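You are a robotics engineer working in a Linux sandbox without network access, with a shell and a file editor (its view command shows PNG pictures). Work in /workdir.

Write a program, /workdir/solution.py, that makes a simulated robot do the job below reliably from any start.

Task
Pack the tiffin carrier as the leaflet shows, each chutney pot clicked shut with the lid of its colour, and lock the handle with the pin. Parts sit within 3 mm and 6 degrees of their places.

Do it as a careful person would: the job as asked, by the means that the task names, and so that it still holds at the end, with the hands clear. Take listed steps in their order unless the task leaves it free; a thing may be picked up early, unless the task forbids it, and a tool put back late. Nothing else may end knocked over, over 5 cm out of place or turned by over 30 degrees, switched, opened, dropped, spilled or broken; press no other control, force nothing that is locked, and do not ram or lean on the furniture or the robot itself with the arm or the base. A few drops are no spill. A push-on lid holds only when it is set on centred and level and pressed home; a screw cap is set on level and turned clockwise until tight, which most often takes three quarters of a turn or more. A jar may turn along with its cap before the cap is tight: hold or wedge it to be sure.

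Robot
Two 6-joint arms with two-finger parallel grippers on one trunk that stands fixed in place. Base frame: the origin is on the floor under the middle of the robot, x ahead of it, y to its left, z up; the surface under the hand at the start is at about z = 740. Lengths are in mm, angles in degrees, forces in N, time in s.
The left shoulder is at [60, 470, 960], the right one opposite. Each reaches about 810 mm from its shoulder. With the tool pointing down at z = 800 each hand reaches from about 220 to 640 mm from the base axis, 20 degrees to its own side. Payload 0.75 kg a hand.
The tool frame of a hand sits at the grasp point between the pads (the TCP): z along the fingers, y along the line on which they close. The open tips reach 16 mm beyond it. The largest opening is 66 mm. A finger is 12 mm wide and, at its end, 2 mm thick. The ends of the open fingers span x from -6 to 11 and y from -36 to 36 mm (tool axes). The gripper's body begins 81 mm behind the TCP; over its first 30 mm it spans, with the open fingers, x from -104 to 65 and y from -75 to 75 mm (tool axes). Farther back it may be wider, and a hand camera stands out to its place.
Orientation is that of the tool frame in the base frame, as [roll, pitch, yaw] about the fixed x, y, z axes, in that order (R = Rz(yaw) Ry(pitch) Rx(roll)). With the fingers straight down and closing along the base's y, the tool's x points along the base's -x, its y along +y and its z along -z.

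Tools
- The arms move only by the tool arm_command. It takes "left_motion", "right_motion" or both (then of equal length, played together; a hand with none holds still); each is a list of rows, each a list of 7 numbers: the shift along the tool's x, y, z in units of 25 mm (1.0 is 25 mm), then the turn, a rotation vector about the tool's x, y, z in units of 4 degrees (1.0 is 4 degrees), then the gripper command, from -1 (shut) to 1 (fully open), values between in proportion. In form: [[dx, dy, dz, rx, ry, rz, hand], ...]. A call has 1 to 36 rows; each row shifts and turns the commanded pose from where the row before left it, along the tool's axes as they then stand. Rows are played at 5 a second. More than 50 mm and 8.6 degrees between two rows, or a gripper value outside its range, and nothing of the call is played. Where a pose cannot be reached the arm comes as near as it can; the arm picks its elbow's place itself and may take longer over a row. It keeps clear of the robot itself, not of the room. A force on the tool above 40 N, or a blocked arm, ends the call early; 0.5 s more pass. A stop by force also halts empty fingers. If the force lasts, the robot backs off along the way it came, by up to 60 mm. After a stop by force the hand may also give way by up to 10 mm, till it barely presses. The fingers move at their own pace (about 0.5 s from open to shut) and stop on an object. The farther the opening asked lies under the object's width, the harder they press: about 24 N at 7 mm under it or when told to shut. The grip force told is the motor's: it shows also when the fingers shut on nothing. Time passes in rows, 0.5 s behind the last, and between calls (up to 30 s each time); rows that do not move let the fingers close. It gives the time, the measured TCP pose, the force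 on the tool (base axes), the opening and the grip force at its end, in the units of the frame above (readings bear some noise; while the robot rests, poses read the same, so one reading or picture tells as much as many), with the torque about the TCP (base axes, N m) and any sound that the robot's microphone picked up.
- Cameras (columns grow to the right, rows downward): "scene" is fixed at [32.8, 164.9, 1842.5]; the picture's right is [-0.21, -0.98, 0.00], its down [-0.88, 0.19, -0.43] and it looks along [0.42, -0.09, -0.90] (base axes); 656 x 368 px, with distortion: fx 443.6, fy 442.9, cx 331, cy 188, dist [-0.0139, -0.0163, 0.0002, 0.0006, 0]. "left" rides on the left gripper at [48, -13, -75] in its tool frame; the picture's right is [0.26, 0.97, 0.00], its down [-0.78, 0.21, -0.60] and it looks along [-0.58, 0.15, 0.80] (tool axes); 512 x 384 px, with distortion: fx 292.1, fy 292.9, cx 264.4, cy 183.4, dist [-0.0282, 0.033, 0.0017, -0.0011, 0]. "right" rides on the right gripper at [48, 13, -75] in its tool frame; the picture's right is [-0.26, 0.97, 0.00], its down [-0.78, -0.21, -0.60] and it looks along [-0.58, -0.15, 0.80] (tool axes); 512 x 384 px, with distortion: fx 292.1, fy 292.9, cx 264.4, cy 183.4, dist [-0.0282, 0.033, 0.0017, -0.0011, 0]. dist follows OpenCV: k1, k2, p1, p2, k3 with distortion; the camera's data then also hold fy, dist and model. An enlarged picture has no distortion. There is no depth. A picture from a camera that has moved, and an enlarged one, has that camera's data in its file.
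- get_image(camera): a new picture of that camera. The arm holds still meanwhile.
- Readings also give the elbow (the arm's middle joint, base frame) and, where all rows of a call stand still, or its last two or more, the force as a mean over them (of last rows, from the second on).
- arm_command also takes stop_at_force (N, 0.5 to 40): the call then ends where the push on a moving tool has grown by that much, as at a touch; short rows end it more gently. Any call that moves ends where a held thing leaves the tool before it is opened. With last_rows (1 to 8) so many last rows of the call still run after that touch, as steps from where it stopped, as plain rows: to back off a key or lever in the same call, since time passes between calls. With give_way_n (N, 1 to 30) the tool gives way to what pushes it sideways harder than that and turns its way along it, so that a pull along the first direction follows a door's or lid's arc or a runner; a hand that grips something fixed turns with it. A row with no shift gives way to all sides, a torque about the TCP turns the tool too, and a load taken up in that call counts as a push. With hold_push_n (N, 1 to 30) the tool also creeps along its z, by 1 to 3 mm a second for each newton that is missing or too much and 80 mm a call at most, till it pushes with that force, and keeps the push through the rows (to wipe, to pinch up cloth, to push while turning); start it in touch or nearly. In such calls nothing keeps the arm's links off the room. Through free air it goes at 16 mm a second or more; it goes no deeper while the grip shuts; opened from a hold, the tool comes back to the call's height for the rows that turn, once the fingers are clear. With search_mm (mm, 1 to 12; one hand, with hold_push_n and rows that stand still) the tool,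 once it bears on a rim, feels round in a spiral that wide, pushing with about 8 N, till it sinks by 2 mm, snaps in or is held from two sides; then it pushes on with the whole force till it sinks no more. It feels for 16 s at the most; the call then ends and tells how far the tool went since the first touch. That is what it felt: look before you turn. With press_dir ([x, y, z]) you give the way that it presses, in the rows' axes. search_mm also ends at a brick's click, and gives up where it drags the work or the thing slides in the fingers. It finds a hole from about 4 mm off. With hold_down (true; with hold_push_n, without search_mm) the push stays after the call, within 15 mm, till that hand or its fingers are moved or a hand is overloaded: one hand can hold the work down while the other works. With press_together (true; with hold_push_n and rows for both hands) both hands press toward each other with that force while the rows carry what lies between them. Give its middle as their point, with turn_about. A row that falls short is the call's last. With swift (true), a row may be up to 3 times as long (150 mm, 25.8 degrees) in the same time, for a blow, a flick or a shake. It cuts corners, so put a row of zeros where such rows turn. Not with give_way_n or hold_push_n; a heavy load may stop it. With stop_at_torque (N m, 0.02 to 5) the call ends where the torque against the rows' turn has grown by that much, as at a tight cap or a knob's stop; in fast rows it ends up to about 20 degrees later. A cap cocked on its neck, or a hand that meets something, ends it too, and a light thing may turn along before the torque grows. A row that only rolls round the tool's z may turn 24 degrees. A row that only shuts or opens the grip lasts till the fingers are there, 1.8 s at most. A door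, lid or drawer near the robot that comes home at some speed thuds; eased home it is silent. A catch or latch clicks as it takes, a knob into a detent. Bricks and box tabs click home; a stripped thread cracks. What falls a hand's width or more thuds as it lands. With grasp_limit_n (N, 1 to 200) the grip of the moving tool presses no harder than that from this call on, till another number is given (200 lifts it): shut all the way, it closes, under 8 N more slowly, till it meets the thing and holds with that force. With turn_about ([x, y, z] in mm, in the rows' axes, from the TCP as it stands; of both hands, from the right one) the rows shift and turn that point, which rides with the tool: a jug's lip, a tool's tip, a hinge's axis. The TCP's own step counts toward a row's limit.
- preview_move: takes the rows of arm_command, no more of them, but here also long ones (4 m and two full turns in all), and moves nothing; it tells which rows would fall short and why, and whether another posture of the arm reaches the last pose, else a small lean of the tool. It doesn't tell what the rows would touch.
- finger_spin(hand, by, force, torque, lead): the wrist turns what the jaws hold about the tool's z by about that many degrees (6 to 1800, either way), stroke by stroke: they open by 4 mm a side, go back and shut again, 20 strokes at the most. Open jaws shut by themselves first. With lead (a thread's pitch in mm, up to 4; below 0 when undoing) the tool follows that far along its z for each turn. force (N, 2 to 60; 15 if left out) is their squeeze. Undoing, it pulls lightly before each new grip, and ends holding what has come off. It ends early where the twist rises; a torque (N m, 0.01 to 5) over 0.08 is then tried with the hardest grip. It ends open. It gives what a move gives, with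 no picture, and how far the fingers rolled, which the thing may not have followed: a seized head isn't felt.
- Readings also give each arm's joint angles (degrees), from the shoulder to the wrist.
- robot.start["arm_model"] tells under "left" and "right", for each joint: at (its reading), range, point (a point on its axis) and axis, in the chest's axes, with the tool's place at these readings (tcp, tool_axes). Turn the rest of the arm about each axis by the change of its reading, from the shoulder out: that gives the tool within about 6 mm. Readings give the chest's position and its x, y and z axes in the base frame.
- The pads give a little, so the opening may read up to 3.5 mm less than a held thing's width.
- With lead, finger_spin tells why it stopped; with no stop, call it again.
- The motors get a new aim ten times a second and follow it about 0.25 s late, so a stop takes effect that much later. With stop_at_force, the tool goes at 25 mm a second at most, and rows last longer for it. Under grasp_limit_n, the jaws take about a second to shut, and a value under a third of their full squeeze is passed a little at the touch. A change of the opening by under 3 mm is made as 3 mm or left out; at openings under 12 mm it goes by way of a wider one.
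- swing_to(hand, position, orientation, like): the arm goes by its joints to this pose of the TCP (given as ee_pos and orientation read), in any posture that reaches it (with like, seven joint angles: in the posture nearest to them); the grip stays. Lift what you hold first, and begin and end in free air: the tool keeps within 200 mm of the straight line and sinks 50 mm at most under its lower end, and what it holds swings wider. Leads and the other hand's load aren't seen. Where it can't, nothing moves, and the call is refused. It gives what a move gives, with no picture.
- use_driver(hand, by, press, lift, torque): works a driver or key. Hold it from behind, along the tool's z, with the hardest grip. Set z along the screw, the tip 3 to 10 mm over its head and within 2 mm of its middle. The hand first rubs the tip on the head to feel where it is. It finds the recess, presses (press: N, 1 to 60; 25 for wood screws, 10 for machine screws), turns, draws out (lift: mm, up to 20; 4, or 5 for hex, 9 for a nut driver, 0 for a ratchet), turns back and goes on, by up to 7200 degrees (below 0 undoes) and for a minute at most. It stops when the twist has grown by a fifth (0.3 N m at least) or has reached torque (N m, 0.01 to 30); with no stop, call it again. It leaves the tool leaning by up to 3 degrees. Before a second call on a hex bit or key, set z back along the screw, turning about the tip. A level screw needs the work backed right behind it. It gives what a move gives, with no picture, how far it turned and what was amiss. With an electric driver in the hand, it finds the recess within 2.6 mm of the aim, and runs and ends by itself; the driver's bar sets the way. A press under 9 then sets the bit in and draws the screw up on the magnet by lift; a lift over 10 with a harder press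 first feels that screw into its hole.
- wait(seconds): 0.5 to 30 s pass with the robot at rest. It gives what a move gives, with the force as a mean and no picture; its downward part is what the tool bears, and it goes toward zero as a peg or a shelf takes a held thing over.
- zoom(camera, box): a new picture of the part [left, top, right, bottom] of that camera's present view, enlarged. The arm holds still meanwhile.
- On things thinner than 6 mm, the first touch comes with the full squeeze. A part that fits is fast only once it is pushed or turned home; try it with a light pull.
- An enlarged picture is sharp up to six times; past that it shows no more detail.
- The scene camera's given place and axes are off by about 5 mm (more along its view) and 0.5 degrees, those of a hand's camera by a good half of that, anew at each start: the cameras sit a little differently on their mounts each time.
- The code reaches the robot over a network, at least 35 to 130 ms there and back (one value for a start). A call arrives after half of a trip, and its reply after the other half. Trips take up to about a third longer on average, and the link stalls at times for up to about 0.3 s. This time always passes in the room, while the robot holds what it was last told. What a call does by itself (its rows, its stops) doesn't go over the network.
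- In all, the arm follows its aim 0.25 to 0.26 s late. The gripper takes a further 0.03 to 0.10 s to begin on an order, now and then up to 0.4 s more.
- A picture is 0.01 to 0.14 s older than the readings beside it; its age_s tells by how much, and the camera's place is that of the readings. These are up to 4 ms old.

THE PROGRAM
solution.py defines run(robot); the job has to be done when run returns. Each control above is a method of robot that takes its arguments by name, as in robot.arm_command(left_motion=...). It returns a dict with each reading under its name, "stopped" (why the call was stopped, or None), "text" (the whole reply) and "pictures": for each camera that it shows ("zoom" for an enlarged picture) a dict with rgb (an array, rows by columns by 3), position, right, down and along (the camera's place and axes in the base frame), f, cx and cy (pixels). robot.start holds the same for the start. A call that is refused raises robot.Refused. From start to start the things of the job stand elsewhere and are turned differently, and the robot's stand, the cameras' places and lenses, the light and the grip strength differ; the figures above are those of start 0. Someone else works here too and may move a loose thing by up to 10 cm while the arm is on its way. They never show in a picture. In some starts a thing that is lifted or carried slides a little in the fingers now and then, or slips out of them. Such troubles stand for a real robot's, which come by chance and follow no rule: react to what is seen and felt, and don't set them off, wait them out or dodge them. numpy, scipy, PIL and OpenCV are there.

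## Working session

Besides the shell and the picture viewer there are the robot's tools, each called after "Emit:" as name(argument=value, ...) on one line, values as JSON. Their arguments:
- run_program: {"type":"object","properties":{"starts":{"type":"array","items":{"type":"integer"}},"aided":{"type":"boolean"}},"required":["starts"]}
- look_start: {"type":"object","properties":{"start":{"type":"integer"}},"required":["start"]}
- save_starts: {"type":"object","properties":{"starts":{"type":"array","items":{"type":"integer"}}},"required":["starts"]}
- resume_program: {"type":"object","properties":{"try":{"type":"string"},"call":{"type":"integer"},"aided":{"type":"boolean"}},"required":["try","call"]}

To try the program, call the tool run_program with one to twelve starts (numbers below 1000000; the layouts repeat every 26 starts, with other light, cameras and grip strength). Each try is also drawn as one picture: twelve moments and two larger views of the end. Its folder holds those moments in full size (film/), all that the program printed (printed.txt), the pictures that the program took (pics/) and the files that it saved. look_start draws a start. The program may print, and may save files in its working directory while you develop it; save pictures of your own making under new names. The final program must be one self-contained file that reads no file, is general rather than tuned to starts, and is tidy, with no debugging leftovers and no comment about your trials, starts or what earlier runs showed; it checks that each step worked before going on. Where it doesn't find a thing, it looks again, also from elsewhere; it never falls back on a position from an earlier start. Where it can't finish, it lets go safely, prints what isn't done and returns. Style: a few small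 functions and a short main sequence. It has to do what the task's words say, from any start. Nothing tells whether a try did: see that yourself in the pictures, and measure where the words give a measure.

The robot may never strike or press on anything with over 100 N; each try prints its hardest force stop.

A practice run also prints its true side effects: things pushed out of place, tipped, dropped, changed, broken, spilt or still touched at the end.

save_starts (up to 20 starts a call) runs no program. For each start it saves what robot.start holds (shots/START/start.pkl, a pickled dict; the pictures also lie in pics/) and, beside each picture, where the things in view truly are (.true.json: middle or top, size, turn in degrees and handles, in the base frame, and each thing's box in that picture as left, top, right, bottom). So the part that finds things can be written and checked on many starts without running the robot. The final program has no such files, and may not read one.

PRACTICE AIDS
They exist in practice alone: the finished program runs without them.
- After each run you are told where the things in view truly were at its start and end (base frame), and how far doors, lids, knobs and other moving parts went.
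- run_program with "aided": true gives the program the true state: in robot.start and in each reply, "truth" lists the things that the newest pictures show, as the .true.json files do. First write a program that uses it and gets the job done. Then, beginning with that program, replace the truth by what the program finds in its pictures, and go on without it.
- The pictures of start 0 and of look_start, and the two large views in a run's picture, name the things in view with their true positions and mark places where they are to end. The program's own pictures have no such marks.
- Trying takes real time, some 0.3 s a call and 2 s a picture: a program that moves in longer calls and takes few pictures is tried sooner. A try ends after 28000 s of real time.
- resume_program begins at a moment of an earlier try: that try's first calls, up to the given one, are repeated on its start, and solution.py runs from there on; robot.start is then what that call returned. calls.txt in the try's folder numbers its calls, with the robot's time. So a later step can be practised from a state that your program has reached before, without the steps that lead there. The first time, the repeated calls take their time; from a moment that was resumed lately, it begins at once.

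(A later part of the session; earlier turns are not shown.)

```bash
cd /workdir && cat src/c_*.py src/d_*.py src/e_*.py
```

```text
# ---------------------------------------------------------------- pictures

def finger_corners(opening):
    """The corners of each finger's hull, in the tool's frame."""
    rings = [(16.5, -4.5, 8.5, 0, 2), (-29, -22, 23, 4, 22), (-47, -28, 28, 7, 27), (-57, -22, 22, 8, 27)]
    return [np.array([[x, side * (opening / 2 + y), z] for z, x0, x1, y0, y1 in rings for x in (x0, x1) for y in (y0, y1)])
            for side in (1, -1)]


class View:
    """A picture of a hand camera, with the arm's readings at that moment."""

    def __init__(self, arm, picture):
        self.arm, self.q, self.rgb = arm, arm.q.copy(), picture["rgb"]
        self.f, self.centre = picture["f"], np.array([picture["cx"], picture["cy"]])
        self.smooth = cv2.GaussianBlur(self.rgb.astype(np.float32), (0, 0), 0.7)
        self.clear = np.ones(self.rgb.shape[:2], np.float32)
        self.place()
        for corners in finger_corners(arm.opening):
            self.cover(carry(arm.tool(), corners), 1.5)

    def place(self):
        """Works out where the camera was, by the arm's present calibration."""
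        self.pose = self.arm.tool(self.q) @ self.arm.lens()
        self.eye, self.focal = self.pose[:3, 3], self.f * (1 + self.arm.calibration[17])

    def project(self, points):
        P = (points - self.eye) @ self.pose[:3, :3]
        return self.centre + self.focal * P[..., :2] / np.maximum(P[..., 2:], 3.0)

    def pixel(self, point):
        """The size of a pixel at this point."""
        return max((point - self.eye) @ self.pose[:3, 2], 3.0) / self.focal

    def shadow(self, points, margin):
        """1 in the part of the picture that a convex body takes up, 0 elsewhere."""
        pad = margin * np.vstack([np.eye(3), -np.eye(3)])
        hull = cv2.convexHull(self.project((points[:, None] + pad).reshape(-1, 3)).astype(np.int32))
        return cv2.fillConvexPoly(np.zeros_like(self.clear), hull, 1.0)

    def cover(self, points, margin):
        self.clear = self.clear * (1 - self.shadow(points, margin))

    def through(self, points):
        """The view through an opening with these corners."""
        view = copy.copy(self)
        view.clear = self.clear * self.shadow(points, 0.0)
        return view

    def sample(self, uv):
        """Colours at these pixels, and whether each is in the picture and not hidden."""
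        flat = uv.reshape(-1, uv.shape[-2], 2).astype(np.float32)
        colours, clear = (cv2.remap(image, flat, None, cv2.INTER_LINEAR) for image in (self.smooth, self.clear))
        return colours.reshape(uv.shape[:-1] + (3,)), clear.reshape(uv.shape[:-1]) > 0.99


def match_features(views):
    """Pairs of like features in two views: both views' numbers and both normalised image points."""
    sift = cv2.SIFT_create(900, contrastThreshold=0.015, enable_precise_upscale=True)
    found, pairs = [], []
    for view in views:
        mask = cv2.erode(view.clear, np.ones((15, 15))).astype(np.uint8)
        keys, marks = sift.detectAndCompute(cv2.cvtColor(view.rgb, cv2.COLOR_RGB2GRAY), mask)
        if len(keys) > 5:
            rays = (np.array([key.pt for key in keys]) - view.centre) / view.f
            found.append((views.index(view), rays, np.sqrt(marks / marks.sum(1, keepdims=True))))
    for (i, rays_i, marks_i), (j, rays_j, marks_j) in itertools.combinations(found, 2):
        cost = 1 - marks_i @ marks_j.T
        best, two = cost.argmin(1), np.partition(cost, 1, axis=1)
        good = (two[:, 0] < 0.55 * two[:, 1]) & (cost.argmin(0)[best] == np.arange(len(best)))
        if good.sum() >= 5:
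            pairs.append(np.column_stack([np.tile([i, j], (good.sum(), 1)), rays_i[good], rays_j[best[good]]]))
    return np.vstack(pairs)


def feature_rays(views, pairs):
    """For both ends of each pair: the camera's rotation, its place and the ray to the feature."""
    poses, zooms = np.array([view.pose for view in views]), np.array([view.focal / view.f for view in views])
    for end in (0, 1):
        k = pairs[:, end].astype(int)
        rays = np.column_stack([pairs[:, 2 + 2 * end:4 + 2 * end] / zooms[k, None], np.ones(len(k))])
        yield poses[k, :3, :3], poses[k, :3, 3], np.einsum("nij,nj->ni", poses[k, :3, :3], rays)


def epipolar_misses(views, pairs):
    """By how many pixels the two rays of each pair miss each other."""
    (Ra, pa, a), (Rb, pb, b) = feature_rays(views, pairs)
    na, nb = np.cross(pb - pa, a), np.cross(pb - pa, b)
    slopes = np.hstack([np.einsum("nji,nj->ni", Rb, na)[:, :2], np.einsum("nji,nj->ni", Ra, nb)[:, :2]])
    return views[0].f * np.sum(na * b, 1) / np.linalg.norm(slopes, axis=1)


def calibrate(arms, views, misses, scales, more=()):
    """Fits both arms' calibrations, and more unknowns of these sigmas, so that misses(unknowns) vanish."""
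    def residuals(x):
        for arm, c in zip(arms, x[:36].reshape(2, 18)):
            arm.calibration = c.copy()
        for view in views:
            view.place()
        return misses(x[36:])

    start = np.concatenate([arm.calibration for arm in arms] + [np.zeros(len(more))])
    x = solve(residuals, start, np.r_[Arm.SIGMA, Arm.SIGMA, more], scales)
    residuals(x)
    return x[36:]


# ---------------------------------------------------------------- the parts' shapes

def disc(radius, z, n=72, x=0.0):
    a = np.arange(n) * 2 * np.pi / n
    return np.column_stack([x + radius * np.cos(a), radius * np.sin(a), np.full(n, float(z))])


def can(radius, z0, z1, n=48):
    return np.vstack([disc(radius, z0, n), disc(radius, z1, n)])


def rod(radius, x0, x1, z=0.0, n=32):
    return can(radius, x0, x1, n)[:, [2, 0, 1]] + Z * z


def box(xs, ys, zs):
    return np.array(list(itertools.product(xs, ys, zs)), float)


def ball(radius, n=400):
    z, a = np.linspace(-1, 1, n), np.arange(n) * np.pi * (3 - 5 ** 0.5)
    return radius * np.column_stack([np.sqrt(1 - z * z) * np.cos(a), np.sqrt(1 - z * z) * np.sin(a), z])


def span(low, high, step=4.0):
    return np.linspace(low, high, int((high - low) / step) + 2)


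def beads(radius, *points):
    """Spheres as rows of x, y, z and radius; bodies to keep clear of are made of them."""
    points = np.vstack(points)
    return np.column_stack([points, np.full(len(points), float(radius))])


def carry_beads(T, body):
    return np.column_stack([carry(T, body[:, :3]), body[:, 3]])


def likeness(colours, cue):
    """From 0 to 1: how much these colours look like a part with this cue, and not like the table."""
    logs = np.log(colours + 4)
    a, b = logs[..., 0] - logs[..., 1], logs[..., 1] - logs[..., 2]
    ramp = lambda v, low, high: np.clip((v - low) / (high - low), 0, 1)
    if cue == "green":
        return ramp(-a, 0.05, 0.3) * ramp(b, -0.02, 0.1)
    if cue == "red":
        return ramp(1.3 * a - b, 0.15, 0.55)
    if cue == "food":
        return ramp(b - 1.3 * a, 0.08, 0.3) * ramp(a, -0.15, -0.05)
    if cue == "black":
        return ramp(-logs[..., 0], -5.0, -4.3) * ramp(-a - b, -0.6, -0.3)
    if cue == "vivid":
        return ramp(abs(1.3 * a - b), 0.18, 0.32)
    if cue == "paper":
        return ramp(logs[..., 1], 4.6, 4.9) * ramp(-a - b, -0.6, -0.3)
    return ramp(-a - b, -0.6, -0.15)


class Shape:
    """A rigid part as convex pieces, each with the colour cue of its outline ("any": just an edge).

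    The first piece's cue and its middle height serve to find the part. body is what a hand must keep clear
    of, rest the height of its origin above the table, period the turn after which it looks the same (0: it
    is round), freedom the sigma of its pose as it lies about, and slack how far its outline may stray.
    """

    def __init__(self, name, pieces, body=(), rest=0.0, period=0, freedom=(8, 8, 5, 0, 0, 0), slack=0.15, rough=None):
        self.name, self.pieces, self.rest, self.period, self.rough = name, pieces, rest, period, rough or self
        self.body, self.freedom, self.slack = np.vstack([np.zeros((0, 4)), *body]), np.array(freedom, float), slack
        self.corners = np.vstack([points for points, _ in pieces])
        self.middle = (self.corners.min(0) + self.corners.max(0)) / 2
        self.hull = np.vstack([self.corners, self.corners[self.corners[:, 2] < 100] * [1, 1, 0]])
        self.size = np.linalg.norm(self.corners - self.middle, axis=1).max()

    def squashed(self, M):
        return Shape(self.name, [(carry(M, points), cue) for points, cue in self.pieces], slack=self.slack)

    def plain(self):
        """The shape as it is seen against steel or paper, where its own steel shows by its edges alone."""
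        return Shape(self.name, [(points, "any" if cue == "steel" else cue) for points, cue in self.pieces], slack=self.slack)


RIM, RIM_HEIGHT, TIN_FLOOR, SEAT, PITCH = 61.5, 48.4, 4.0, 6.0, 42.0
LANE, WELL, QUARTER, CAP_HEIGHT, HANDLE_HEIGHT = 31.5, 38.1, 25.0, 20.0, 151.4
POST, POST_TOP, HOLE_HEIGHT = 67.5, 174.3, 159.5
TURNING = (8, 8, 3, 0, 0, 6)

TIN = Shape("tin", [(disc(RIM, RIM_HEIGHT, 96), "steel")]
            + [(box([62 * sx, 75 * sx], [8.5 * sy, 11 * sy], [44]), "steel") for sx in (1, -1) for sy in (1, -1)],
            [beads(1, *(disc(RIM - 1, z, 96) for z in span(12, 47, 8))), beads(3, box([-72, -66, 66, 72], [-9, 9], [37]))],
            period=180, freedom=TURNING)
RIM_TOP = [(disc(60.85, RIM_HEIGHT, 128), 1.7)] + [
    (box(span(64 * sx, 73 * sx, 2 * sx), [9.75 * sy], [41.1]), 2.4) for sx in (1, -1) for sy in (1, -1)]
INSIDES = [
    Shape("ribbed tin", [(box(span(-46, 46, 3), [y], [17.3]), 2.4) for y in (-15.5, 15.5)],
          [beads(1, box(span(-48, 48), [-15.5, 15.5], [16.3]))]),
    Shape("three-well tin", [(disc(18.1, 12.6, 36, x), 1.8) for x in (-WELL, 0, WELL)],
          [beads(1, *(disc(18, 11.6, 24, x) for x in (-WELL, 0, WELL)))]),
    Shape("quartered tin", [(box(span(-55, 55, 3), [0], [26.5]), 2.4), (box([0], span(-55, 55, 3), [26.5]), 2.4)],
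          [beads(1, box(span(-58, 58), [0], [18, 25.5]), box([0], span(-58, 58), [18, 25.5]))])]
TINS = [Shape(inside.name, RIM_TOP + inside.pieces, [TIN.body, inside.body], period=180, freedom=TURNING, rough=TIN)
        for inside in INSIDES]

BASE = Shape("base", [(disc(72, 6, 96), "steel")])
POSTS = Shape("uprights", [(np.vstack([box([s * (POST - 1.25), s * (POST + 1.25)], [-7, 7], [130, 166.3]),
                                       box([s * (POST - 1), s * (POST + 1)], [-2.4, 2.4], [POST_TOP])]), "any") for s in (1, -1)])
CARRIER = Shape("carrier", BASE.pieces + POSTS.pieces,
                [beads(5, disc(67, 6, 64)), beads(1.3, box([-POST, POST], [-5.7, 0, 5.7], span(10, POST_TOP - 1)))],
                period=180, freedom=TURNING)
LID = Shape("tiffin lid", [(disc(62, 9, 96), "steel"), (can(17.6, 9.8, 19), "black")],
            [beads(3, *(disc(r, 6, 64) for r in (25, 42, 59)), disc(14.5, 16, 16))], freedom=(8, 8, 3, 0, 0, 0))
HANDLE = Shape("handle", [(box([-78, 78], [-14, 14], [2.5]), "steel"),
                          (np.vstack([rod(9, -33.5, 33.5, 44), rod(7.5, -35, 35, 44)]), "black")],
               [beads(2, box(span(-76, 76), [-12, 0, 12], [1])), beads(3, box([-46, 46], [-8, 8], span(4, 44))),
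                beads(9, box(span(-36, 36), [0], [44]))], rest=20.6, period=180, freedom=TURNING)
PIN = Shape("pin", [(rod(3, -78, 77), "steel"), (np.vstack([rod(9, -100.5, -81.5), rod(7.5, -102, -80)]), "black")],
            [beads(3, box(span(-78, 77), [0], [0])), beads(9, box(span(-95, -87), [0], [0]))],
            rest=24.2, period=360, freedom=TURNING)
STAND = beads(2, box(span(-90, 90, 6), span(-22, 22, 6), [6]), box([-66, -60, -54, 54, 60, 66], span(-22, 22), [20]))

ROLL = Shape("cheela roll", [(rod(12.8, -34.5, 34.5), "food")],
             [beads(13, box(span(-22, 22), [0], [0])), beads(4, rod(9, -31, 31, n=10))],
             rest=12.6, period=180, freedom=(8, 8, 5, 0, 6, 8), slack=0.4)
LADDOO = Shape("laddoo", [(ball(17.2), "food")], [beads(17, np.zeros(3))], rest=16.3, slack=0.4)
POTS = {colour: Shape(colour + " pot", [(can(radius, 0.5, 26.7), colour)], [beads(3, can(13, 3, 24, 20), can(13, 10, 17, 20))])
        for colour, radius in (("green", 15.6), ("red", 16.0))}
CAPS = {colour: Shape(colour + " lid", [(can(18.4, 0, 9.5), colour)], [beads(5, disc(13.4, 5, 16), disc(4, 5, 4))])
        for colour in ("green", "red")}

# ---------------------------------------------------------------- finding and fitting

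def outline(view, points, T):
    """Points along a convex piece's outline in a view, with their pixels and outward normals."""
    uv = view.project(carry(T, points))
    k = cv2.convexHull(uv.astype(np.float32), returnPoints=False)[:, 0]
    k = np.r_[k, k[0]]
    sides = np.diff(uv[k], axis=0)
    run = np.r_[0, np.cumsum(np.linalg.norm(sides, axis=1))]
    n = int(np.clip(run[-1] / 4, 12, 100))
    at = (np.arange(n) + 0.5) * run[-1] / n
    P = np.column_stack([np.interp(at, run, points[k, axis]) for axis in range(3)])
    along = unit(sides[np.minimum(np.searchsorted(run, at, "right"), len(sides)) - 1])
    return P, view.project(carry(T, P)), np.column_stack([along[:, 1], -along[:, 0]])


def edge_profiles(view, points, cue, T, s, wide):
    """Across a convex piece's outline, at these offsets: how strong an edge is, and how like the piece's own."""
    P, uv, normal = outline(view, points, T)
    at = lambda d: view.sample(uv[:, None] + normal[:, None] * (s + d)[:, None])
    (within, clear_within), (beyond, clear_beyond) = at(-wide), at(wide)
    if cue == "any":
        likely = np.linalg.norm(np.log(within + 20) - np.log(beyond + 20), axis=2) / 0.3
    else:
        likely = (likeness(within, cue) - likeness(beyond, cue)) / 0.7
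    return P, uv, normal, np.linalg.norm(at(0.5)[0] - at(-0.5)[0], axis=2), likely * clear_within * clear_beyond


def ridge_profiles(view, points, width, T, s):
    """The same across a bright level strip of this width, such as the top of a steel rim."""
    ahead = unit(np.gradient(points, axis=0))
    uv, on, beside = (view.project(carry(T, points + d)) for d in (0, ahead, np.cross(Z, ahead) * width / 2))
    normal = unit(on - uv)[:, ::-1] * [1, -1]
    half = np.maximum(abs(np.sum((beside - uv) * normal, 1, keepdims=True)), 1.0)
    samples = [view.sample(uv[:, None] + normal[:, None] * (s + side * (half + d))[..., None]) for d in (-0.8, 0.8) for side in (1, -1)]
    white = np.log([np.minimum(colours[..., 1], colours[..., 2]) + 20 for colours, _ in samples])
    strength = np.sqrt(np.maximum(white[:2] - white[2:], 0).prod(0))
    return points, uv, normal, strength, strength / 0.1 * samples[2][1] * samples[3][1]


def edge_marks(view, shape, T, reach, plain=True):
    """For each outline point in sight: the point, the edge's pixel, the normal, the edge's offset in mm
    and whether there is a likely edge within reach at all. Pieces without a colour cue count if plain."""
    mm = view.pixel(carry(T, shape.middle))
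    far = max(reach / mm, 1.5)
    step = max(0.5, far / 24)
    s = np.arange(-round(far / step), round(far / step) + 1) * step
    marks = [np.zeros((0, 9))]
    for points, cue in [piece for piece in shape.pieces if plain or piece[1] != "any"]:
        if isinstance(cue, str):
            P, uv, normal, strength, likely = edge_profiles(view, points, cue, T, s, 1.5 if cue == "any" else max(2, 0.5 / mm))
        else:
            P, uv, normal, strength, likely = ridge_profiles(view, points, cue, T, s)
        likely = np.clip(likely, 0, 1)
        k = np.argmax((np.sqrt(strength) * likely * np.exp(-(s / far) ** 2))[:, 1:-1], 1) + 1
        rows = np.arange(len(k))
        low, peak, high = (strength[rows, k + d] for d in (-1, 0, 1))
        offset = s[k] + step * np.clip((low - high) / np.minimum(2 * (low - 2 * peak + high), -1e-3), -1, 1)
        found = likely[rows, k] > 0.3
        marks.append(np.column_stack([P, uv + normal * offset[:, None], normal, offset * mm, found])[view.sample(uv)[1]])
    return np.vstack(marks)


def mark_misses(view, T, marks):
    """By how many pixels the outline at pose T misses these edge marks."""
    return np.sum((view.project(carry(T, marks[:, :3])) - marks[:, 3:5]) * marks[:, 5:7], axis=1)


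def nudge(T, x, about):
    return about @ shift(x[:3]) @ turn(x[3:]) @ inv(about) @ T


def views_of(views, shape, T, most=8):
    """Those views that show this place best."""
    point = carry(T, shape.middle)
    seen = [view for view in views if view.sample(view.project(point[None]))[1][0]]
    return sorted(seen, key=lambda view: view.pixel(point) / unit(view.eye - point)[2] ** 2)[:most]


def support(views, shape, T):
    """The share of the outline in sight that has an edge right on it; 0 if too little is in sight."""
    hits = []
    for view in views:
        near = 2 * shape.slack + max(0.25, 0.7 * view.pixel(carry(T, shape.middle)))
        marks = edge_marks(view, shape, T, min(2.0, 2 * near), shape.pieces[0][1] == "any")
        hits += list(marks[:, 8] * (abs(marks[:, 7]) < near))
    return np.mean(hits) if len(hits) >= 15 else 0.0


def fit(views, shape, T, sigma=None, about=None, reach=8.0):
    """The pose near T at which the shape's outline lies on the pictures' edges, and its support.

    sigma tells how free the pose is along and about the axes of the frame about (by default the part's own).
    """
    sigma = shape.freedom if sigma is None else np.array(sigma, float)
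    about = T if about is None else about
    x = np.zeros(6)
    for reach in np.geomspace(reach, 1.0, 6) if views else ():
        now = nudge(T, x, about)
        seen = [(view, view.pixel(carry(now, shape.middle)), edge_marks(view, shape, now, reach, reach <= 2.2)) for view in views]
        seen = [(view, mm, marks[marks[:, 8] > 0]) for view, mm, marks in seen]

        def misses(x):
            moved = nudge(T, x, about)
            return np.concatenate([mark_misses(view, moved, marks) * mm / np.hypot(shape.slack, 0.4 * mm)
                                   for view, mm, marks in seen])

        x = solve(misses, x, sigma, [1.5 * reach] * 2, trust=0.3 * reach)
    return nudge(T, x, about), support(views, shape, nudge(T, x, about))


def plan_view(views, cue, xs, ys, z, steep=8, doubt=1e-3):
    """The mean likeness of each point of a level grid over the views, the steep ones counting most."""
    grid = np.dstack([*np.meshgrid(xs, ys, indexing="ij"), np.full((len(xs), len(ys)), z)]).astype(np.float32)
    total, weight = np.zeros((2,) + grid.shape[:2], np.float32)
    for view in views:
        colours, clear = view.sample(view.project(grid))
        w = clear * unit(view.eye - grid)[..., 2] ** steep
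        total += w * likeness(colours, cue)
        weight += w
    return total / np.maximum(weight, doubt)


def stencil(shape, yaw, step):
    """A filter that answers to the shape's outline from above: plus just inside it, minus just outside."""
    cue, half = shape.pieces[0][1], int((np.linalg.norm(shape.corners[:, :2], axis=1).max() + 8) / step)
    cover = np.zeros((16 * half + 8,) * 2, np.uint8)
    for points, _ in shape.pieces:
        if abs(points[:, 2].mean() - shape.pieces[0][0][:, 2].mean()) < 5:
            flat = carry(turn(Z * yaw), points)[:, 1::-1] * 8 / step + 8 * half + 4
            cv2.fillConvexPoly(cover, cv2.convexHull(flat.astype(np.int32)), 255)
    cover = cv2.resize(cover.astype(np.float32), (2 * half + 1,) * 2, interpolation=cv2.INTER_AREA)
    kernel = cv2.GaussianBlur(cover, (0, 0), 1.0 / step) - cv2.GaussianBlur(cover, (0, 0), 4.0 / step)
    return 2 * kernel / abs(kernel).sum()


def find(views, shape, low, high, count, z=None):
    """Up to count fitted poses of the shape between these corners of the table, each with its support."""
    step, z, fine, shape = 2.0, TABLE + shape.rest if z is None else z, shape, shape.rough
    xs, ys = (np.arange(a - shape.size, b + shape.size, step) for a, b in zip(low, high))
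    image = plan_view(views, shape.pieces[0][1], xs, ys, z + shape.pieces[0][0][:, 2].mean())
    best, yaws = np.zeros((2,) + image.shape, np.float32)
    for yaw in np.arange(0, max(shape.period, 1), 150 / shape.size):
        answer = cv2.filter2D(image, -1, stencil(shape, yaw, step), borderType=cv2.BORDER_REPLICATE)
        yaws[answer > best], best = yaw, np.maximum(best, answer)
    found = []
    for _ in range(count):
        i, j = np.unravel_index(best.argmax(), best.shape)
        T = upright([xs[i], ys[j], z], yaws[i, j])
        for model in dict.fromkeys([shape, fine]):
            T, share = fit(views_of(views, shape, T), model, T, reach=6.0)
        found.append((T, share))
        cv2.circle(best, (int(j), int(i)), int(0.8 * shape.size / step), 0.0, -1)
    return sorted(found, key=lambda pair: -pair[1])
```

```bash
cd /workdir && cat src/f_*.py src/g_*.py
```

```text
# ---------------------------------------------------------------- the table and what is on it

SURVEY = [(-50, 25, 50, -10, 110, -100), (-10, 15, 95, -60, 90, -60), (-65, 10, 80, 10, 90, -50), (-65, 5, 90, 15, 85, -15),
          (-65, 10, 90, 50, 80, 50), (-65, 5, 105, 65, 45, 100), (-65, -5, 100, 35, 45, 115), (-55, 35, 55, 40, 95, 140),
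          (-55, 35, 45, 50, 90, 135), (15, 25, 65, 15, 105, 130), (25, 0, 100, -5, 65, 100), (45, -20, 115, -15, 105, 65),
          (45, -10, 125, -55, 85, -20), (25, -10, 120, -60, 65, -30), (40, -5, 115, -60, 75, -80), (25, 25, 70, -55, 70, -110)]
PARK = (20, -35, 120, 0, 90, 0)
AREA = (220, -480), (800, 720)
LEAFLET_SLOPE = 1.75
PLATFORM = beads(10, box(span(130, 208, 13), span(-640, 640, 13), [826]))
KIT = [CARRIER, *TINS, LID, HANDLE, PIN, *[LADDOO] * 4, *[ROLL] * 3, *[POTS["green"]] * 2, POTS["red"], *[CAPS["green"]] * 2, CAPS["red"]]


class Thing:
    """A part of the kit. Its pose is None while it is not found; once packed, it moves with the carrier."""

    def __init__(self, shape):
        self.shape, self.name, self.pose, self.packed = shape, shape.name, None, shape is CARRIER

    def body(self):
        return carry_beads(self.pose, self.shape.body)


class World:
    """Both arms, the parts of the kit, and everything else as spheres to keep clear of."""

    def __init__(self, robot):
        self.arms = self.packer, self.helper = Arm(robot, "left"), Arm(robot, "right")
        self.things = [Thing(shape) for shape in KIT]
        self.carrier, self.clutter, self.ground = self.things[0], PLATFORM, np.zeros((0, 3))

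    def of(self, shape):
        return [thing for thing in self.things if thing.shape is shape]

    def obstacles(self, *but):
        return np.vstack([self.clutter] + [thing.body() for thing in self.things if thing not in but and thing.pose is not None])

    def taken(self):
        return [carry(thing.pose, thing.shape.middle) for thing in self.things if thing.pose is not None]

    def top(self):
        """The uppermost of the carrier, the tins, the lid and the handle, as far as they are packed."""
        return [thing for thing in self.things[:6] if thing.packed][-1]

    def move_stack(self, thing, pose):
        """Moves the carrier and all that is packed, so that this one of them is at this pose."""
        change = pose @ inv(thing.pose)
        for other in self.things:
            if other.packed:
                other.pose = change @ other.pose


def convincing(shape, share):
    return share > (0.55 if shape.pieces[0][1] in ("green", "red", "food") else 0.4)


def candidates(views, shape, count, taken, area=AREA, z=None):
    """Up to count convincing poses of the shape that are not where another thing is."""
    poses = []
    for T, share in find(views, shape, *area, 2 * count + 4, z):
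        middle = carry(T, shape.middle)
        if convincing(shape, share) and all(np.linalg.norm((middle - other)[:2]) > 22 for other in taken):
            poses.append(T)
            taken = taken + [middle]
    return poses[:count]


def turn_to_posts(views, T):
    """The pose of a carrier whose base is at T, turned so that its uprights match the pictures."""
    views = views_of(views, POSTS, T, 6)
    T = max((upright(T[:3, 3], yaw) for yaw in np.arange(0, 180, 1.0)), key=lambda T: support(views, POSTS, T))
    return fit(views, CARRIER, T, reach=2.0)[0]


def identify(world, views):
    """Gives every thing without a pose one from these views, if it can be found."""
    if world.carrier.pose is None:
        for T in candidates(views, BASE, 1, world.taken()):
            world.carrier.pose = turn_to_posts(views, T)
    tins = [(thing, inside) for thing, inside in zip(world.things[1:], INSIDES) if thing.pose is None]
    poses = candidates(views, TIN, len(tins), world.taken()) if tins else []
    fits = [[fit(views_of(views, TIN, T), thing.shape, T, reach=4.0)[0] for T in poses] for thing, _ in tins]
    match = [support(views_of(views, TIN, T), inside, T) for (_, inside), row in zip(tins, fits) for T in row]
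    for i, j in zip(*linear_sum_assignment(-np.reshape(match, (len(tins), len(poses))))):
        tins[i][0].pose = fits[i][j]
    for shape in dict.fromkeys(KIT[4:]):
        missing = [thing for thing in world.of(shape) if thing.pose is None]
        for thing, T in zip(missing, candidates(views, shape, len(missing), world.taken()) if missing else []):
            thing.pose = T


def refine(world, views, pairs):
    """Fits the calibration and all poses together to the features and the outlines, with the table level."""
    things = [thing for thing in world.things if thing.pose is not None]
    flat = [thing.shape in (CARRIER, LID, *TINS) for thing in things]
    sigma = np.array([thing.shape.freedom for thing in things])
    sigma[flat, 2] = 0.4
    for _ in range(2):
        seen = [[(view, marks[marks[:, 8] > 0]) for view in views_of(views, thing.shape, thing.pose, 12)
                 for marks in [edge_marks(view, thing.shape, thing.pose, 2.0)]] for thing in things]
        for thing in itertools.compress(things, flat):
            thing.pose[2, 3] = TABLE
        poses = lambda x: [nudge(thing.pose, d, thing.pose) for thing, d in zip(things, x.reshape(-1, 6))]

        def misses(x):
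            return np.concatenate([epipolar_misses(views, pairs)] + [
                mark_misses(view, T, marks) * 0.25 / (thing.shape.slack + 0.2)
                for thing, T, sights in zip(things, poses(x), seen) for view, marks in sights])

        for thing, T in zip(things, poses(calibrate(world.arms, views, misses, [2.0, 0.7, 0.5], sigma.ravel()))):
            thing.pose = T


def map_clutter(world, views):
    """Maps the bare table, and the heights of what is not of the kit: leaflets, the board, tall coloured things."""
    xs, ys = (np.arange(a - 80, b + 80, 6.0) for a, b in zip(*AREA))
    for view, thing in itertools.product(views, world.things):
        if thing.pose is not None:
            view.cover(carry(thing.pose, thing.shape.hull), 3.0)
    covered = plan_view(views, "steel", xs, ys, TABLE + 4) > 0.7
    paper = ndimage.binary_closing(covered & (plan_view(views, "paper", xs, ys, TABLE, 3) > 0.25), np.ones((5, 3)))
    paper = ndimage.binary_opening(paper & (xs > world.carrier.pose[0, 3])[:, None], np.ones((15, 5)))
    depth = np.cumsum(np.cumsum(paper, 0) > 0, 0) * 6.0
    heights = np.maximum(covered * 8.0, np.where(depth < 190, np.minimum(depth * LEAFLET_SLOPE, 280), 0))
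    for z in range(50, 120, 10):
        tall = ndimage.binary_opening(plan_view(views, "vivid", xs, ys, TABLE + z, 1, 2.0) > 0.6, np.ones((3, 3)))
        heights[tall & (heights < z)] = z
    zs = np.arange(4, 280, 8.0)
    full = heights[..., None] > zs
    skin = full & ~ndimage.binary_erosion(full, border_value=1)
    skin[..., 0] &= ~ndimage.binary_erosion(full[..., 0], iterations=2, border_value=1)
    stands = [carry_beads(upright([*thing.pose[:2, 3], TABLE], yaw_of(thing.pose)), STAND)
              for thing in world.of(HANDLE) + world.of(PIN) if thing.pose is not None]
    world.clutter = np.vstack([beads(4, box(xs, ys, TABLE + zs)[skin.ravel()]), *stands, PLATFORM])
    world.clutter[world.clutter[:, 2] > TABLE + 25, 3] = 9
    world.ground = box(xs, ys, [TABLE])[ndimage.binary_erosion(heights == 0, iterations=4).ravel()]

# ---------------------------------------------------------------- planning grips and ways

class Solid:
    """A convex body, held as planes that bound it."""

    def __init__(self, corners):
        self.corners, self.middle, self.half = corners, (corners.min(0) + corners.max(0)) / 2, np.ptp(corners, axis=0) / 2
        self.normals = np.vstack([np.unique(ConvexHull(corners).equations[:, :3].round(3), axis=0), ball(1, 70)])
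        self.offsets = (corners @ self.normals.T).max(0)

    def gap(self, points, radii, enough):
        """The least gap to these spheres (their middles as three rows), or enough if it is more."""
        off = abs(points - self.middle[:, None]) - self.half[:, None]
        near = np.maximum(np.maximum(off[0], off[1]), off[2]) < enough + radii
        return ((self.normals @ points[:, near] - self.offsets[:, None]).max(0) - radii[near]).min(initial=enough)


FINGER = Solid(np.vstack([box(xs, ys, [z]) for z, xs, ys in [
    (16, (-4, 8), (0, 2)), (-29.5, (-22, 23), (2.5, 21)), (-47, (-27.5, 27.5), (3.5, 26)), (-74, (-19, 19), (4, 26))]]))
BODY = [Solid(corners) for corners in (
    box([-20, 20], [-75, 75], [-98, -74]), box([-31, 31], [-50, 50], [-99, -95]), box([-38, 16], [-17, 17], [-131, -98]),
    np.vstack([box([x], [-21, 21], [z]) for x, z in [(-104, -96), (-114, -118), (-73, -136), (-38, -134), (-38, -115)]]),
    np.vstack([disc(27, -131, 12), can(42, -240, -185, 12)]))]
CAMERA = {side: Solid(np.vstack([ball(13, 30) + [53, -13 * side, -82], [[20, -5 * side, -98]]])) for side in (1, -1)}
DOWN = turn(Y * 180)


def room(arm, T, opening, obstacles, enough=12.0, load=None):
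    """The least gap between the hand at T, with its load, and the obstacles or the table.

    The fingers may come closer than the rest, so their gaps count for more.
    """
    points, radii = T[:3, :3].T @ (obstacles[:, :3] - T[:3, 3]).T, obstacles[:, 3]
    folded = np.array([points[0], abs(points[1]) - opening / 2, points[2]])
    tips = carry(T, box([-4, 8], [-opening / 2 - 2, opening / 2 + 2], [16]))[:, 2].min() - TABLE
    gap = min(enough, 3 * tips, 2 + 1.5 * FINGER.gap(folded, radii, (enough - 2) / 1.5))
    for solid in BODY + [CAMERA[arm.side]] + ([load] if load else []):
        if gap > -3:
            gap = solid.gap(points, radii, min(gap, (solid.corners @ T[2, :3]).min() + T[2, 3] - TABLE))
    return gap


def around(obstacles, point, radius):
    """Those obstacles that a hand working at this point may meet."""
    offsets = obstacles[:, :3] - point
    return obstacles[np.hypot(offsets[:, 0], offsets[:, 1]) < np.minimum(radius, 90 + 3 * (offsets[:, 2] + 10))]


class Grip:
    """A way to hold a part: the tool's pose in the part's frame, the width between the pads, the squeeze,
    the height from which the part is let go, and a cost for being awkward."""

    def __init__(self, contact, pad, lean, width, force, tilt=0.0, drop=0.0, cost=0.0, aside=0.0):
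        self.pose = contact @ turn(X * tilt) @ turn(Y * -lean) @ DOWN @ shift([-2 - aside, 0, -pad])
        self.width, self.force, self.drop = width, force, drop
        self.cost = cost + 0.1 * ((lean + 5) / 25) ** 2 + 0.05 * (tilt / 25) ** 2 + 0.03 * drop


@functools.cache
def grips_of(shape, loose=False):
    """The ways to hold a part; loose ones are for moving it from one place on the table to another."""
    leans = range(-30, 46, 5)
    if shape in TINS:
        return [Grip(turn(Z * side) @ shift([0, RIM - 1, RIM_HEIGHT - 19]) @ turn(Z * flip), 16, lean, 2, 200,
                     cost=abs(lean) / 100 + abs(side) / 300)
                for side in (-16, 0, 16) for flip in (0, 180) for lean in range(-30, 31, 5)]
    if shape is ROLL and loose:
        return [Grip(shift(X * along), 12, lean, 25, 3, tilt, 1, abs(along) / 150)
                for along in (-20, -10, 0, 10, 20) for lean in leans[::2] for tilt in range(-24, 25, 8)]
    if shape is LADDOO and loose:
        return [Grip(np.eye(4), 12, lean, 33, 3, tilt, 1) for lean in leans for tilt in (-20, 0, 20)]
    if shape is ROLL:
        return [Grip(shift(X * along), 13.5, lean, 25, 3, tilt, 5 + abs(tilt) / 4 + more, abs(along) / 150)
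                for along in range(-20, 21, 8) for lean in range(-24, 41, 8) for tilt in range(-42, 43, 6) for more in (0, 3, 6, 9)]
    if shape is LADDOO:
        return [Grip(np.eye(4), 14.5, lean, 33, 3, tilt, drop) for lean in leans for tilt in (-8, 0, 8) for drop in (1, 4, 7)]
    if shape in POTS.values():
        return [Grip(shift(Z * z), 16, lean, 32, 10, cost=abs(z - 16) / 60) for lean in leans for z in (16, 20)]
    if shape in CAPS.values():
        return [Grip(shift(Z * (2.8 + abs(lean) / 25)), 16, lean, 36.5, 10, aside=np.clip(lean / 6, -3, 3)) for lean in leans]
    if shape is LID:
        return [Grip(shift(Z * (12 + abs(lean) / 15)), 16, lean, 35, 200) for lean in leans]
    if shape is HANDLE:
        return [Grip(shift(Z * 44), 10, lean, 18, 200, tilt) for lean in leans for tilt in range(-20, 21, 10)]
    return [Grip(shift(X * -91), 10, lean, 18, 200, cost=abs(lean - 15) / 40) for lean in range(-15, 56, 5)]


def alike(shape, pose):
    """The poses in which the part looks the same as in this one."""
    if shape is PIN:
        return [frame(pose[:3, 3], Z, pose[:3, 0]) @ turn(X * roll) for roll in sorted(range(-80, 81, 5), key=abs)]
    return [pose @ turn(Z * yaw) for yaw in range(0, 360, shape.period or 10)]


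def inside(world, pose, radius=70):
    return np.linalg.norm((pose - world.carrier.pose)[:2, 3]) < radius


def ways_out(world, shape, pose):
    """Lists of shifts that lead a part from this pose out into free air."""
    if not inside(world, pose):
        return [[Z * z for z in (0, 15, 40)]]
    if shape is PIN:
        return [[-pose[:3, 0] * x for x in (0, 25, 80, 170)]]
    top = world.carrier.pose[2, 3] + POST_TOP + 12 + shape.rest * (shape.size < 45) - pose[2, 3]
    if shape.size > 45:
        return [[Z * z for z in (0, 15, (top + 15) / 2, top)]]
    across = world.carrier.pose[:3, 1] * -np.sign(world.carrier.pose[0, 1])
    return [[Z * z for z in (0, 15, 45)] + [Z * (45 + k * max(top - 45, 30)) + across * k * out for k in (0.3, 0.6, 1)]
            for out in (0, 60)]


def way_in(world, pose, grip, way_out):
    """The shifts by which the open hand comes to a part: along its fingers, or as the part leaves the carrier."""
    return way_out if inside(world, pose) else [-(pose @ grip.pose)[:3, 2] * z for z in (0, 20, 40, 60)]


def rate(world, arm, thing, grip, pose, obstacles, picking, worst=2.5, spare=4.0):
    """The least risk of using this grip at one of the poses that are like this one, that pose, and the way out."""
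    best = worst, None, None
    for P in alike(thing.shape, pose):
        T = shift(Z * (0 if picking else grip.drop)) @ P @ grip.pose
        q = arm.joints(T, spare)
        if q is None:
            continue
        base = 0.03 * (q[5] / 150) ** 2 + 0.03 * (q[3] / 60) ** 2 + 0.1 * np.exp((30 - q[2]) / 10)
        gap, checks = grip.width + (9 if picking and not inside(world, P) else 4), []
        if picking and not inside(world, P):
            own = np.vstack([obstacles, carry_beads(P, thing.shape.body - [0, 0, 0, 4])])
            checks = list(zip(way_in(world, P, grip, None), [gap, gap, gap, WIDEST], [own] * 4))
        for way in ways_out(world, thing.shape, P):
            risk = base
            for offset, opening, near in checks + [(offset, gap, obstacles) for offset in way]:
                there = arm.joints(shift(offset) @ T, spare - 2)
                if there is None or abs(there - q).max() > 60:
                    break
                risk = max(risk, base + np.exp(-room(arm, shift(offset) @ T, opening, near) / 3) + 0.2 * np.exp((26 - there[2]) / 5))
                if risk >= best[0]:
                    break
            else:
                best = risk, P, way
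    return best


class Plan:
    """The least risky of these grips for taking a thing at one pose and setting it down at another."""

    def __init__(self, world, arm, thing, source, target, grips=None, worst=4.0):
        near_source, near_target = (around(world.obstacles(thing), P[:3, 3], 250) for P in (source, target))
        self.arm, self.risk, self.grip = arm, worst, None
        for grip in sorted(grips or grips_of(thing.shape), key=lambda grip: grip.cost):
            if grip.cost > self.risk - 0.05 or all(arm.joints(P @ grip.pose, 4.0) is None for P in alike(thing.shape, source)):
                continue
            risk, end, _ = rate(world, arm, thing, grip, target, near_target, False, min(2.5, self.risk - grip.cost))
            if end is not None:
                more, start, way = rate(world, arm, thing, grip, source, near_source, True, min(2.5, self.risk - grip.cost - risk))
                if start is not None:
                    self.risk, self.grip, self.source, self.way, self.target = grip.cost + risk + more, grip, start, way, target


def good_grips(world, arm, thing, target):
    """Grips of all slants that serve well for setting a thing down at this pose, and the risk of the best."""
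    near, least, rated = around(world.obstacles(thing), target[:3, 3], 250), 2.5, {}
    for grip in sorted(grips_of(thing.shape), key=lambda grip: grip.cost):
        slant = tuple(np.round(4 * grip.pose[:2, 2]))
        worst = min(least + 0.6, rated.get(slant, [3.0])[0]) - grip.cost
        risk, end, _ = rate(world, arm, thing, grip, target, near, False, worst) if worst > 0.03 else (0, None, None)
        if end is not None:
            rated[slant], least = (risk + grip.cost, grip), min(least, risk + grip.cost)
    return [grip for risk, grip in rated.values() if risk < least + 0.6], least


def free_spots(world, thing, arm, count):
    """Poses for a thing on bare table, clear of other things, that lie well for this arm and the packing one."""
    others = world.obstacles(thing)
    tree = cKDTree(others[:, :2])
    gaps = tree.query(world.ground[:, :2])[0]
    far = np.max([np.linalg.norm((world.ground - one.shoulder)[:, :2], axis=1) for one in (arm, world.packer)], axis=0)
    merit, spots = np.minimum(gaps, 55) - 0.25 * np.maximum(far, 480) - 1e3 * (gaps < 28), []
    for _ in range(count):
        point = world.ground[merit.argmax()]
        merit[np.linalg.norm(world.ground - point, axis=1) < 25] = -np.inf
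        for yaw in range(0, max(thing.shape.period, 1), 15):
            pose = upright(point + Z * thing.shape.rest, yaw)
            body = carry_beads(pose, thing.shape.body)
            if (tree.query(body[:, :2])[0] - body[:, 3]).min() > 10:
                spots.append(pose)
    return spots


def plan_for(world, thing, target):
    """The next move that brings a thing toward its target: straight there, or to a spot where it can be taken better."""
    packer, loose = world.packer, grips_of(thing.shape, loose=True)
    grips, least = good_grips(world, packer, thing, target)
    best = Plan(world, packer, thing, thing.pose, target)
    if thing.shape is PIN:
        best = min(best, Plan(world, world.helper, thing, thing.pose, target), key=lambda plan: plan.risk)
    if best.grip and (best.risk < least + 0.5 or thing.shape.size > 45):
        return best
    bound = best.risk - 0.4
    for arm in world.arms if grips else ():
        if not Plan(world, arm, thing, thing.pose, thing.pose, loose).grip:
            continue
        spots = free_spots(world, thing, arm, 8)
        onward = [Plan(world, packer, thing, pose, target, grips).risk for pose in spots]
        if min(onward, default=0) > bound and arm is not packer:
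            onward = [2.0 + Plan(world, packer, thing, pose, pose, loose[::3]).risk / 4 for pose in spots]
        for risk, pose in sorted(zip(onward, spots), key=lambda pair: pair[0])[:12]:
            plan = Plan(world, arm, thing, thing.pose, pose, loose, min(4.0, 2 * (bound - risk)))
            if plan.grip:
                best, bound = plan, risk + plan.risk / 2 - 0.05
    if best.grip is None:
        raise Trouble(f"no grip reaches the {thing.name}")
    return best


def nearer(world, arm):
    """A shift, of well under 5 cm, by which the tin in this hand can draw a far carrier better into reach."""
    others, middle, tool = world.obstacles(world.carrier, arm.load), world.carrier.pose[:3, 3], arm.tool()
    shifts = sorted(box(span(-42, 42, 6), span(-42, 42, 6), [0]), key=lambda d: (
        max(np.linalg.norm((middle + d - arm.shoulder)[:2]), 590) + 0.3 * np.linalg.norm(d)))
    free = lambda d: ((np.linalg.norm((others[:, :3] - middle - d)[:, :2], axis=1) - others[:, 3]).min() > 82
                      and room(arm, shift(d) @ tool, 12, others) > 8)
    return next(d for d in shifts if np.linalg.norm(d) < 10 or (np.linalg.norm(d) < 42 and free(d)))


def vantage(world, arm, point, distance, slant=Z):
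    """Joint readings, near the present ones, from which the open hand sees this point from about that side."""
    ray, now, options = arm.lens()[:3, :3] @ unit([0, -0.22, 1]), arm.tool(arm.wish), []
    for yaw, *lean in itertools.product(range(-180, 180, 30), range(-60, 61, 15), range(-60, 61, 15)):
        R = turn([*lean, 0]) @ turn(Z * (yaw + yaw_of(now))) @ turn(X * 180)
        T = shift(point - carry(R, arm.lens()[:3, 3] + distance * ray)) @ R
        q = arm.joints(T, 3.0)
        if q is not None:
            options.append((100 * np.linalg.norm(carry(R, ray) + unit(slant)) + 0.1 * np.linalg.norm(q - arm.wish), q))
    obstacles = world.obstacles()
    for _, q in sorted(options, key=lambda pair: pair[0])[:60]:
        if room(arm, arm.tool(q), WIDEST, obstacles, 24.0) > 22:
            return q
    if distance > 400:
        raise Trouble(f"the {arm.name} hand finds no place to look from")
    return vantage(world, arm, point, distance + 30, slant)


def raised(arm, q, z):
    """The joint readings with the tool lifted to this height, and drawn in as far as that needs."""
    T = arm.tool(q)
    inward = unit((arm.shoulder - T[:3, 3]) * [1, 1, 0])
    lifted = (arm.joints(shift(Z * max(z - T[2, 3], 0) + inward * d) @ T) for d in range(0, 240, 20))
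    return next((p for p in lifted if p is not None and abs(p - q).max() < 90), q)


def levelled(arm, q):
    """Joint readings near q at which the load is upright."""
    T = arm.tool(q)
    p = arm.joints(spun(T, np.degrees(np.cross((T @ arm.hold)[:3, 2], Z))))
    return q if p is None or abs(p - q).max() > 30 else p


def route(world, arm, goal):
    """Takes the hand to these joint readings by the lowest way that has room."""
    obstacles, best = world.obstacles(arm.load), (-np.inf, None)
    load = Solid(carry(arm.hold, arm.load.shape.hull)) if arm.load else None
    gap = lambda T: room(arm, T, arm.opening, around(obstacles, T[:3, 3] - Z * 70, 300), 30.0, load)
    ends = [(T[:3, 3], gap(T)) for T in (arm.tool(arm.wish), arm.tool(goal))]
    for z in (0, 840, 890, 940, 990, 1040, 1090):
        stops = [arm.wish, raised(arm, arm.wish, z), raised(arm, goal, z), goal]
        path = [q for a, b in zip(stops, stops[1:]) for q in np.linspace(a, b, int(abs(a - b).max() / 2.5) + 2)[1:]]
        if arm.load and arm.load.shape in POTS.values():
            path = [levelled(arm, q) for q in path[:-1]] + [goal]
        poses = [arm.tool(q) for q in path]
        spare = min(gap(T) - min(28, *(g + 0.15 * np.linalg.norm(T[:3, 3] - p) for p, g in ends)) for T in poses)
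        best = max(best, (spare, path), key=lambda pair: pair[0])
        if spare > -3:
            break
    arm.travel(*best[1])
```

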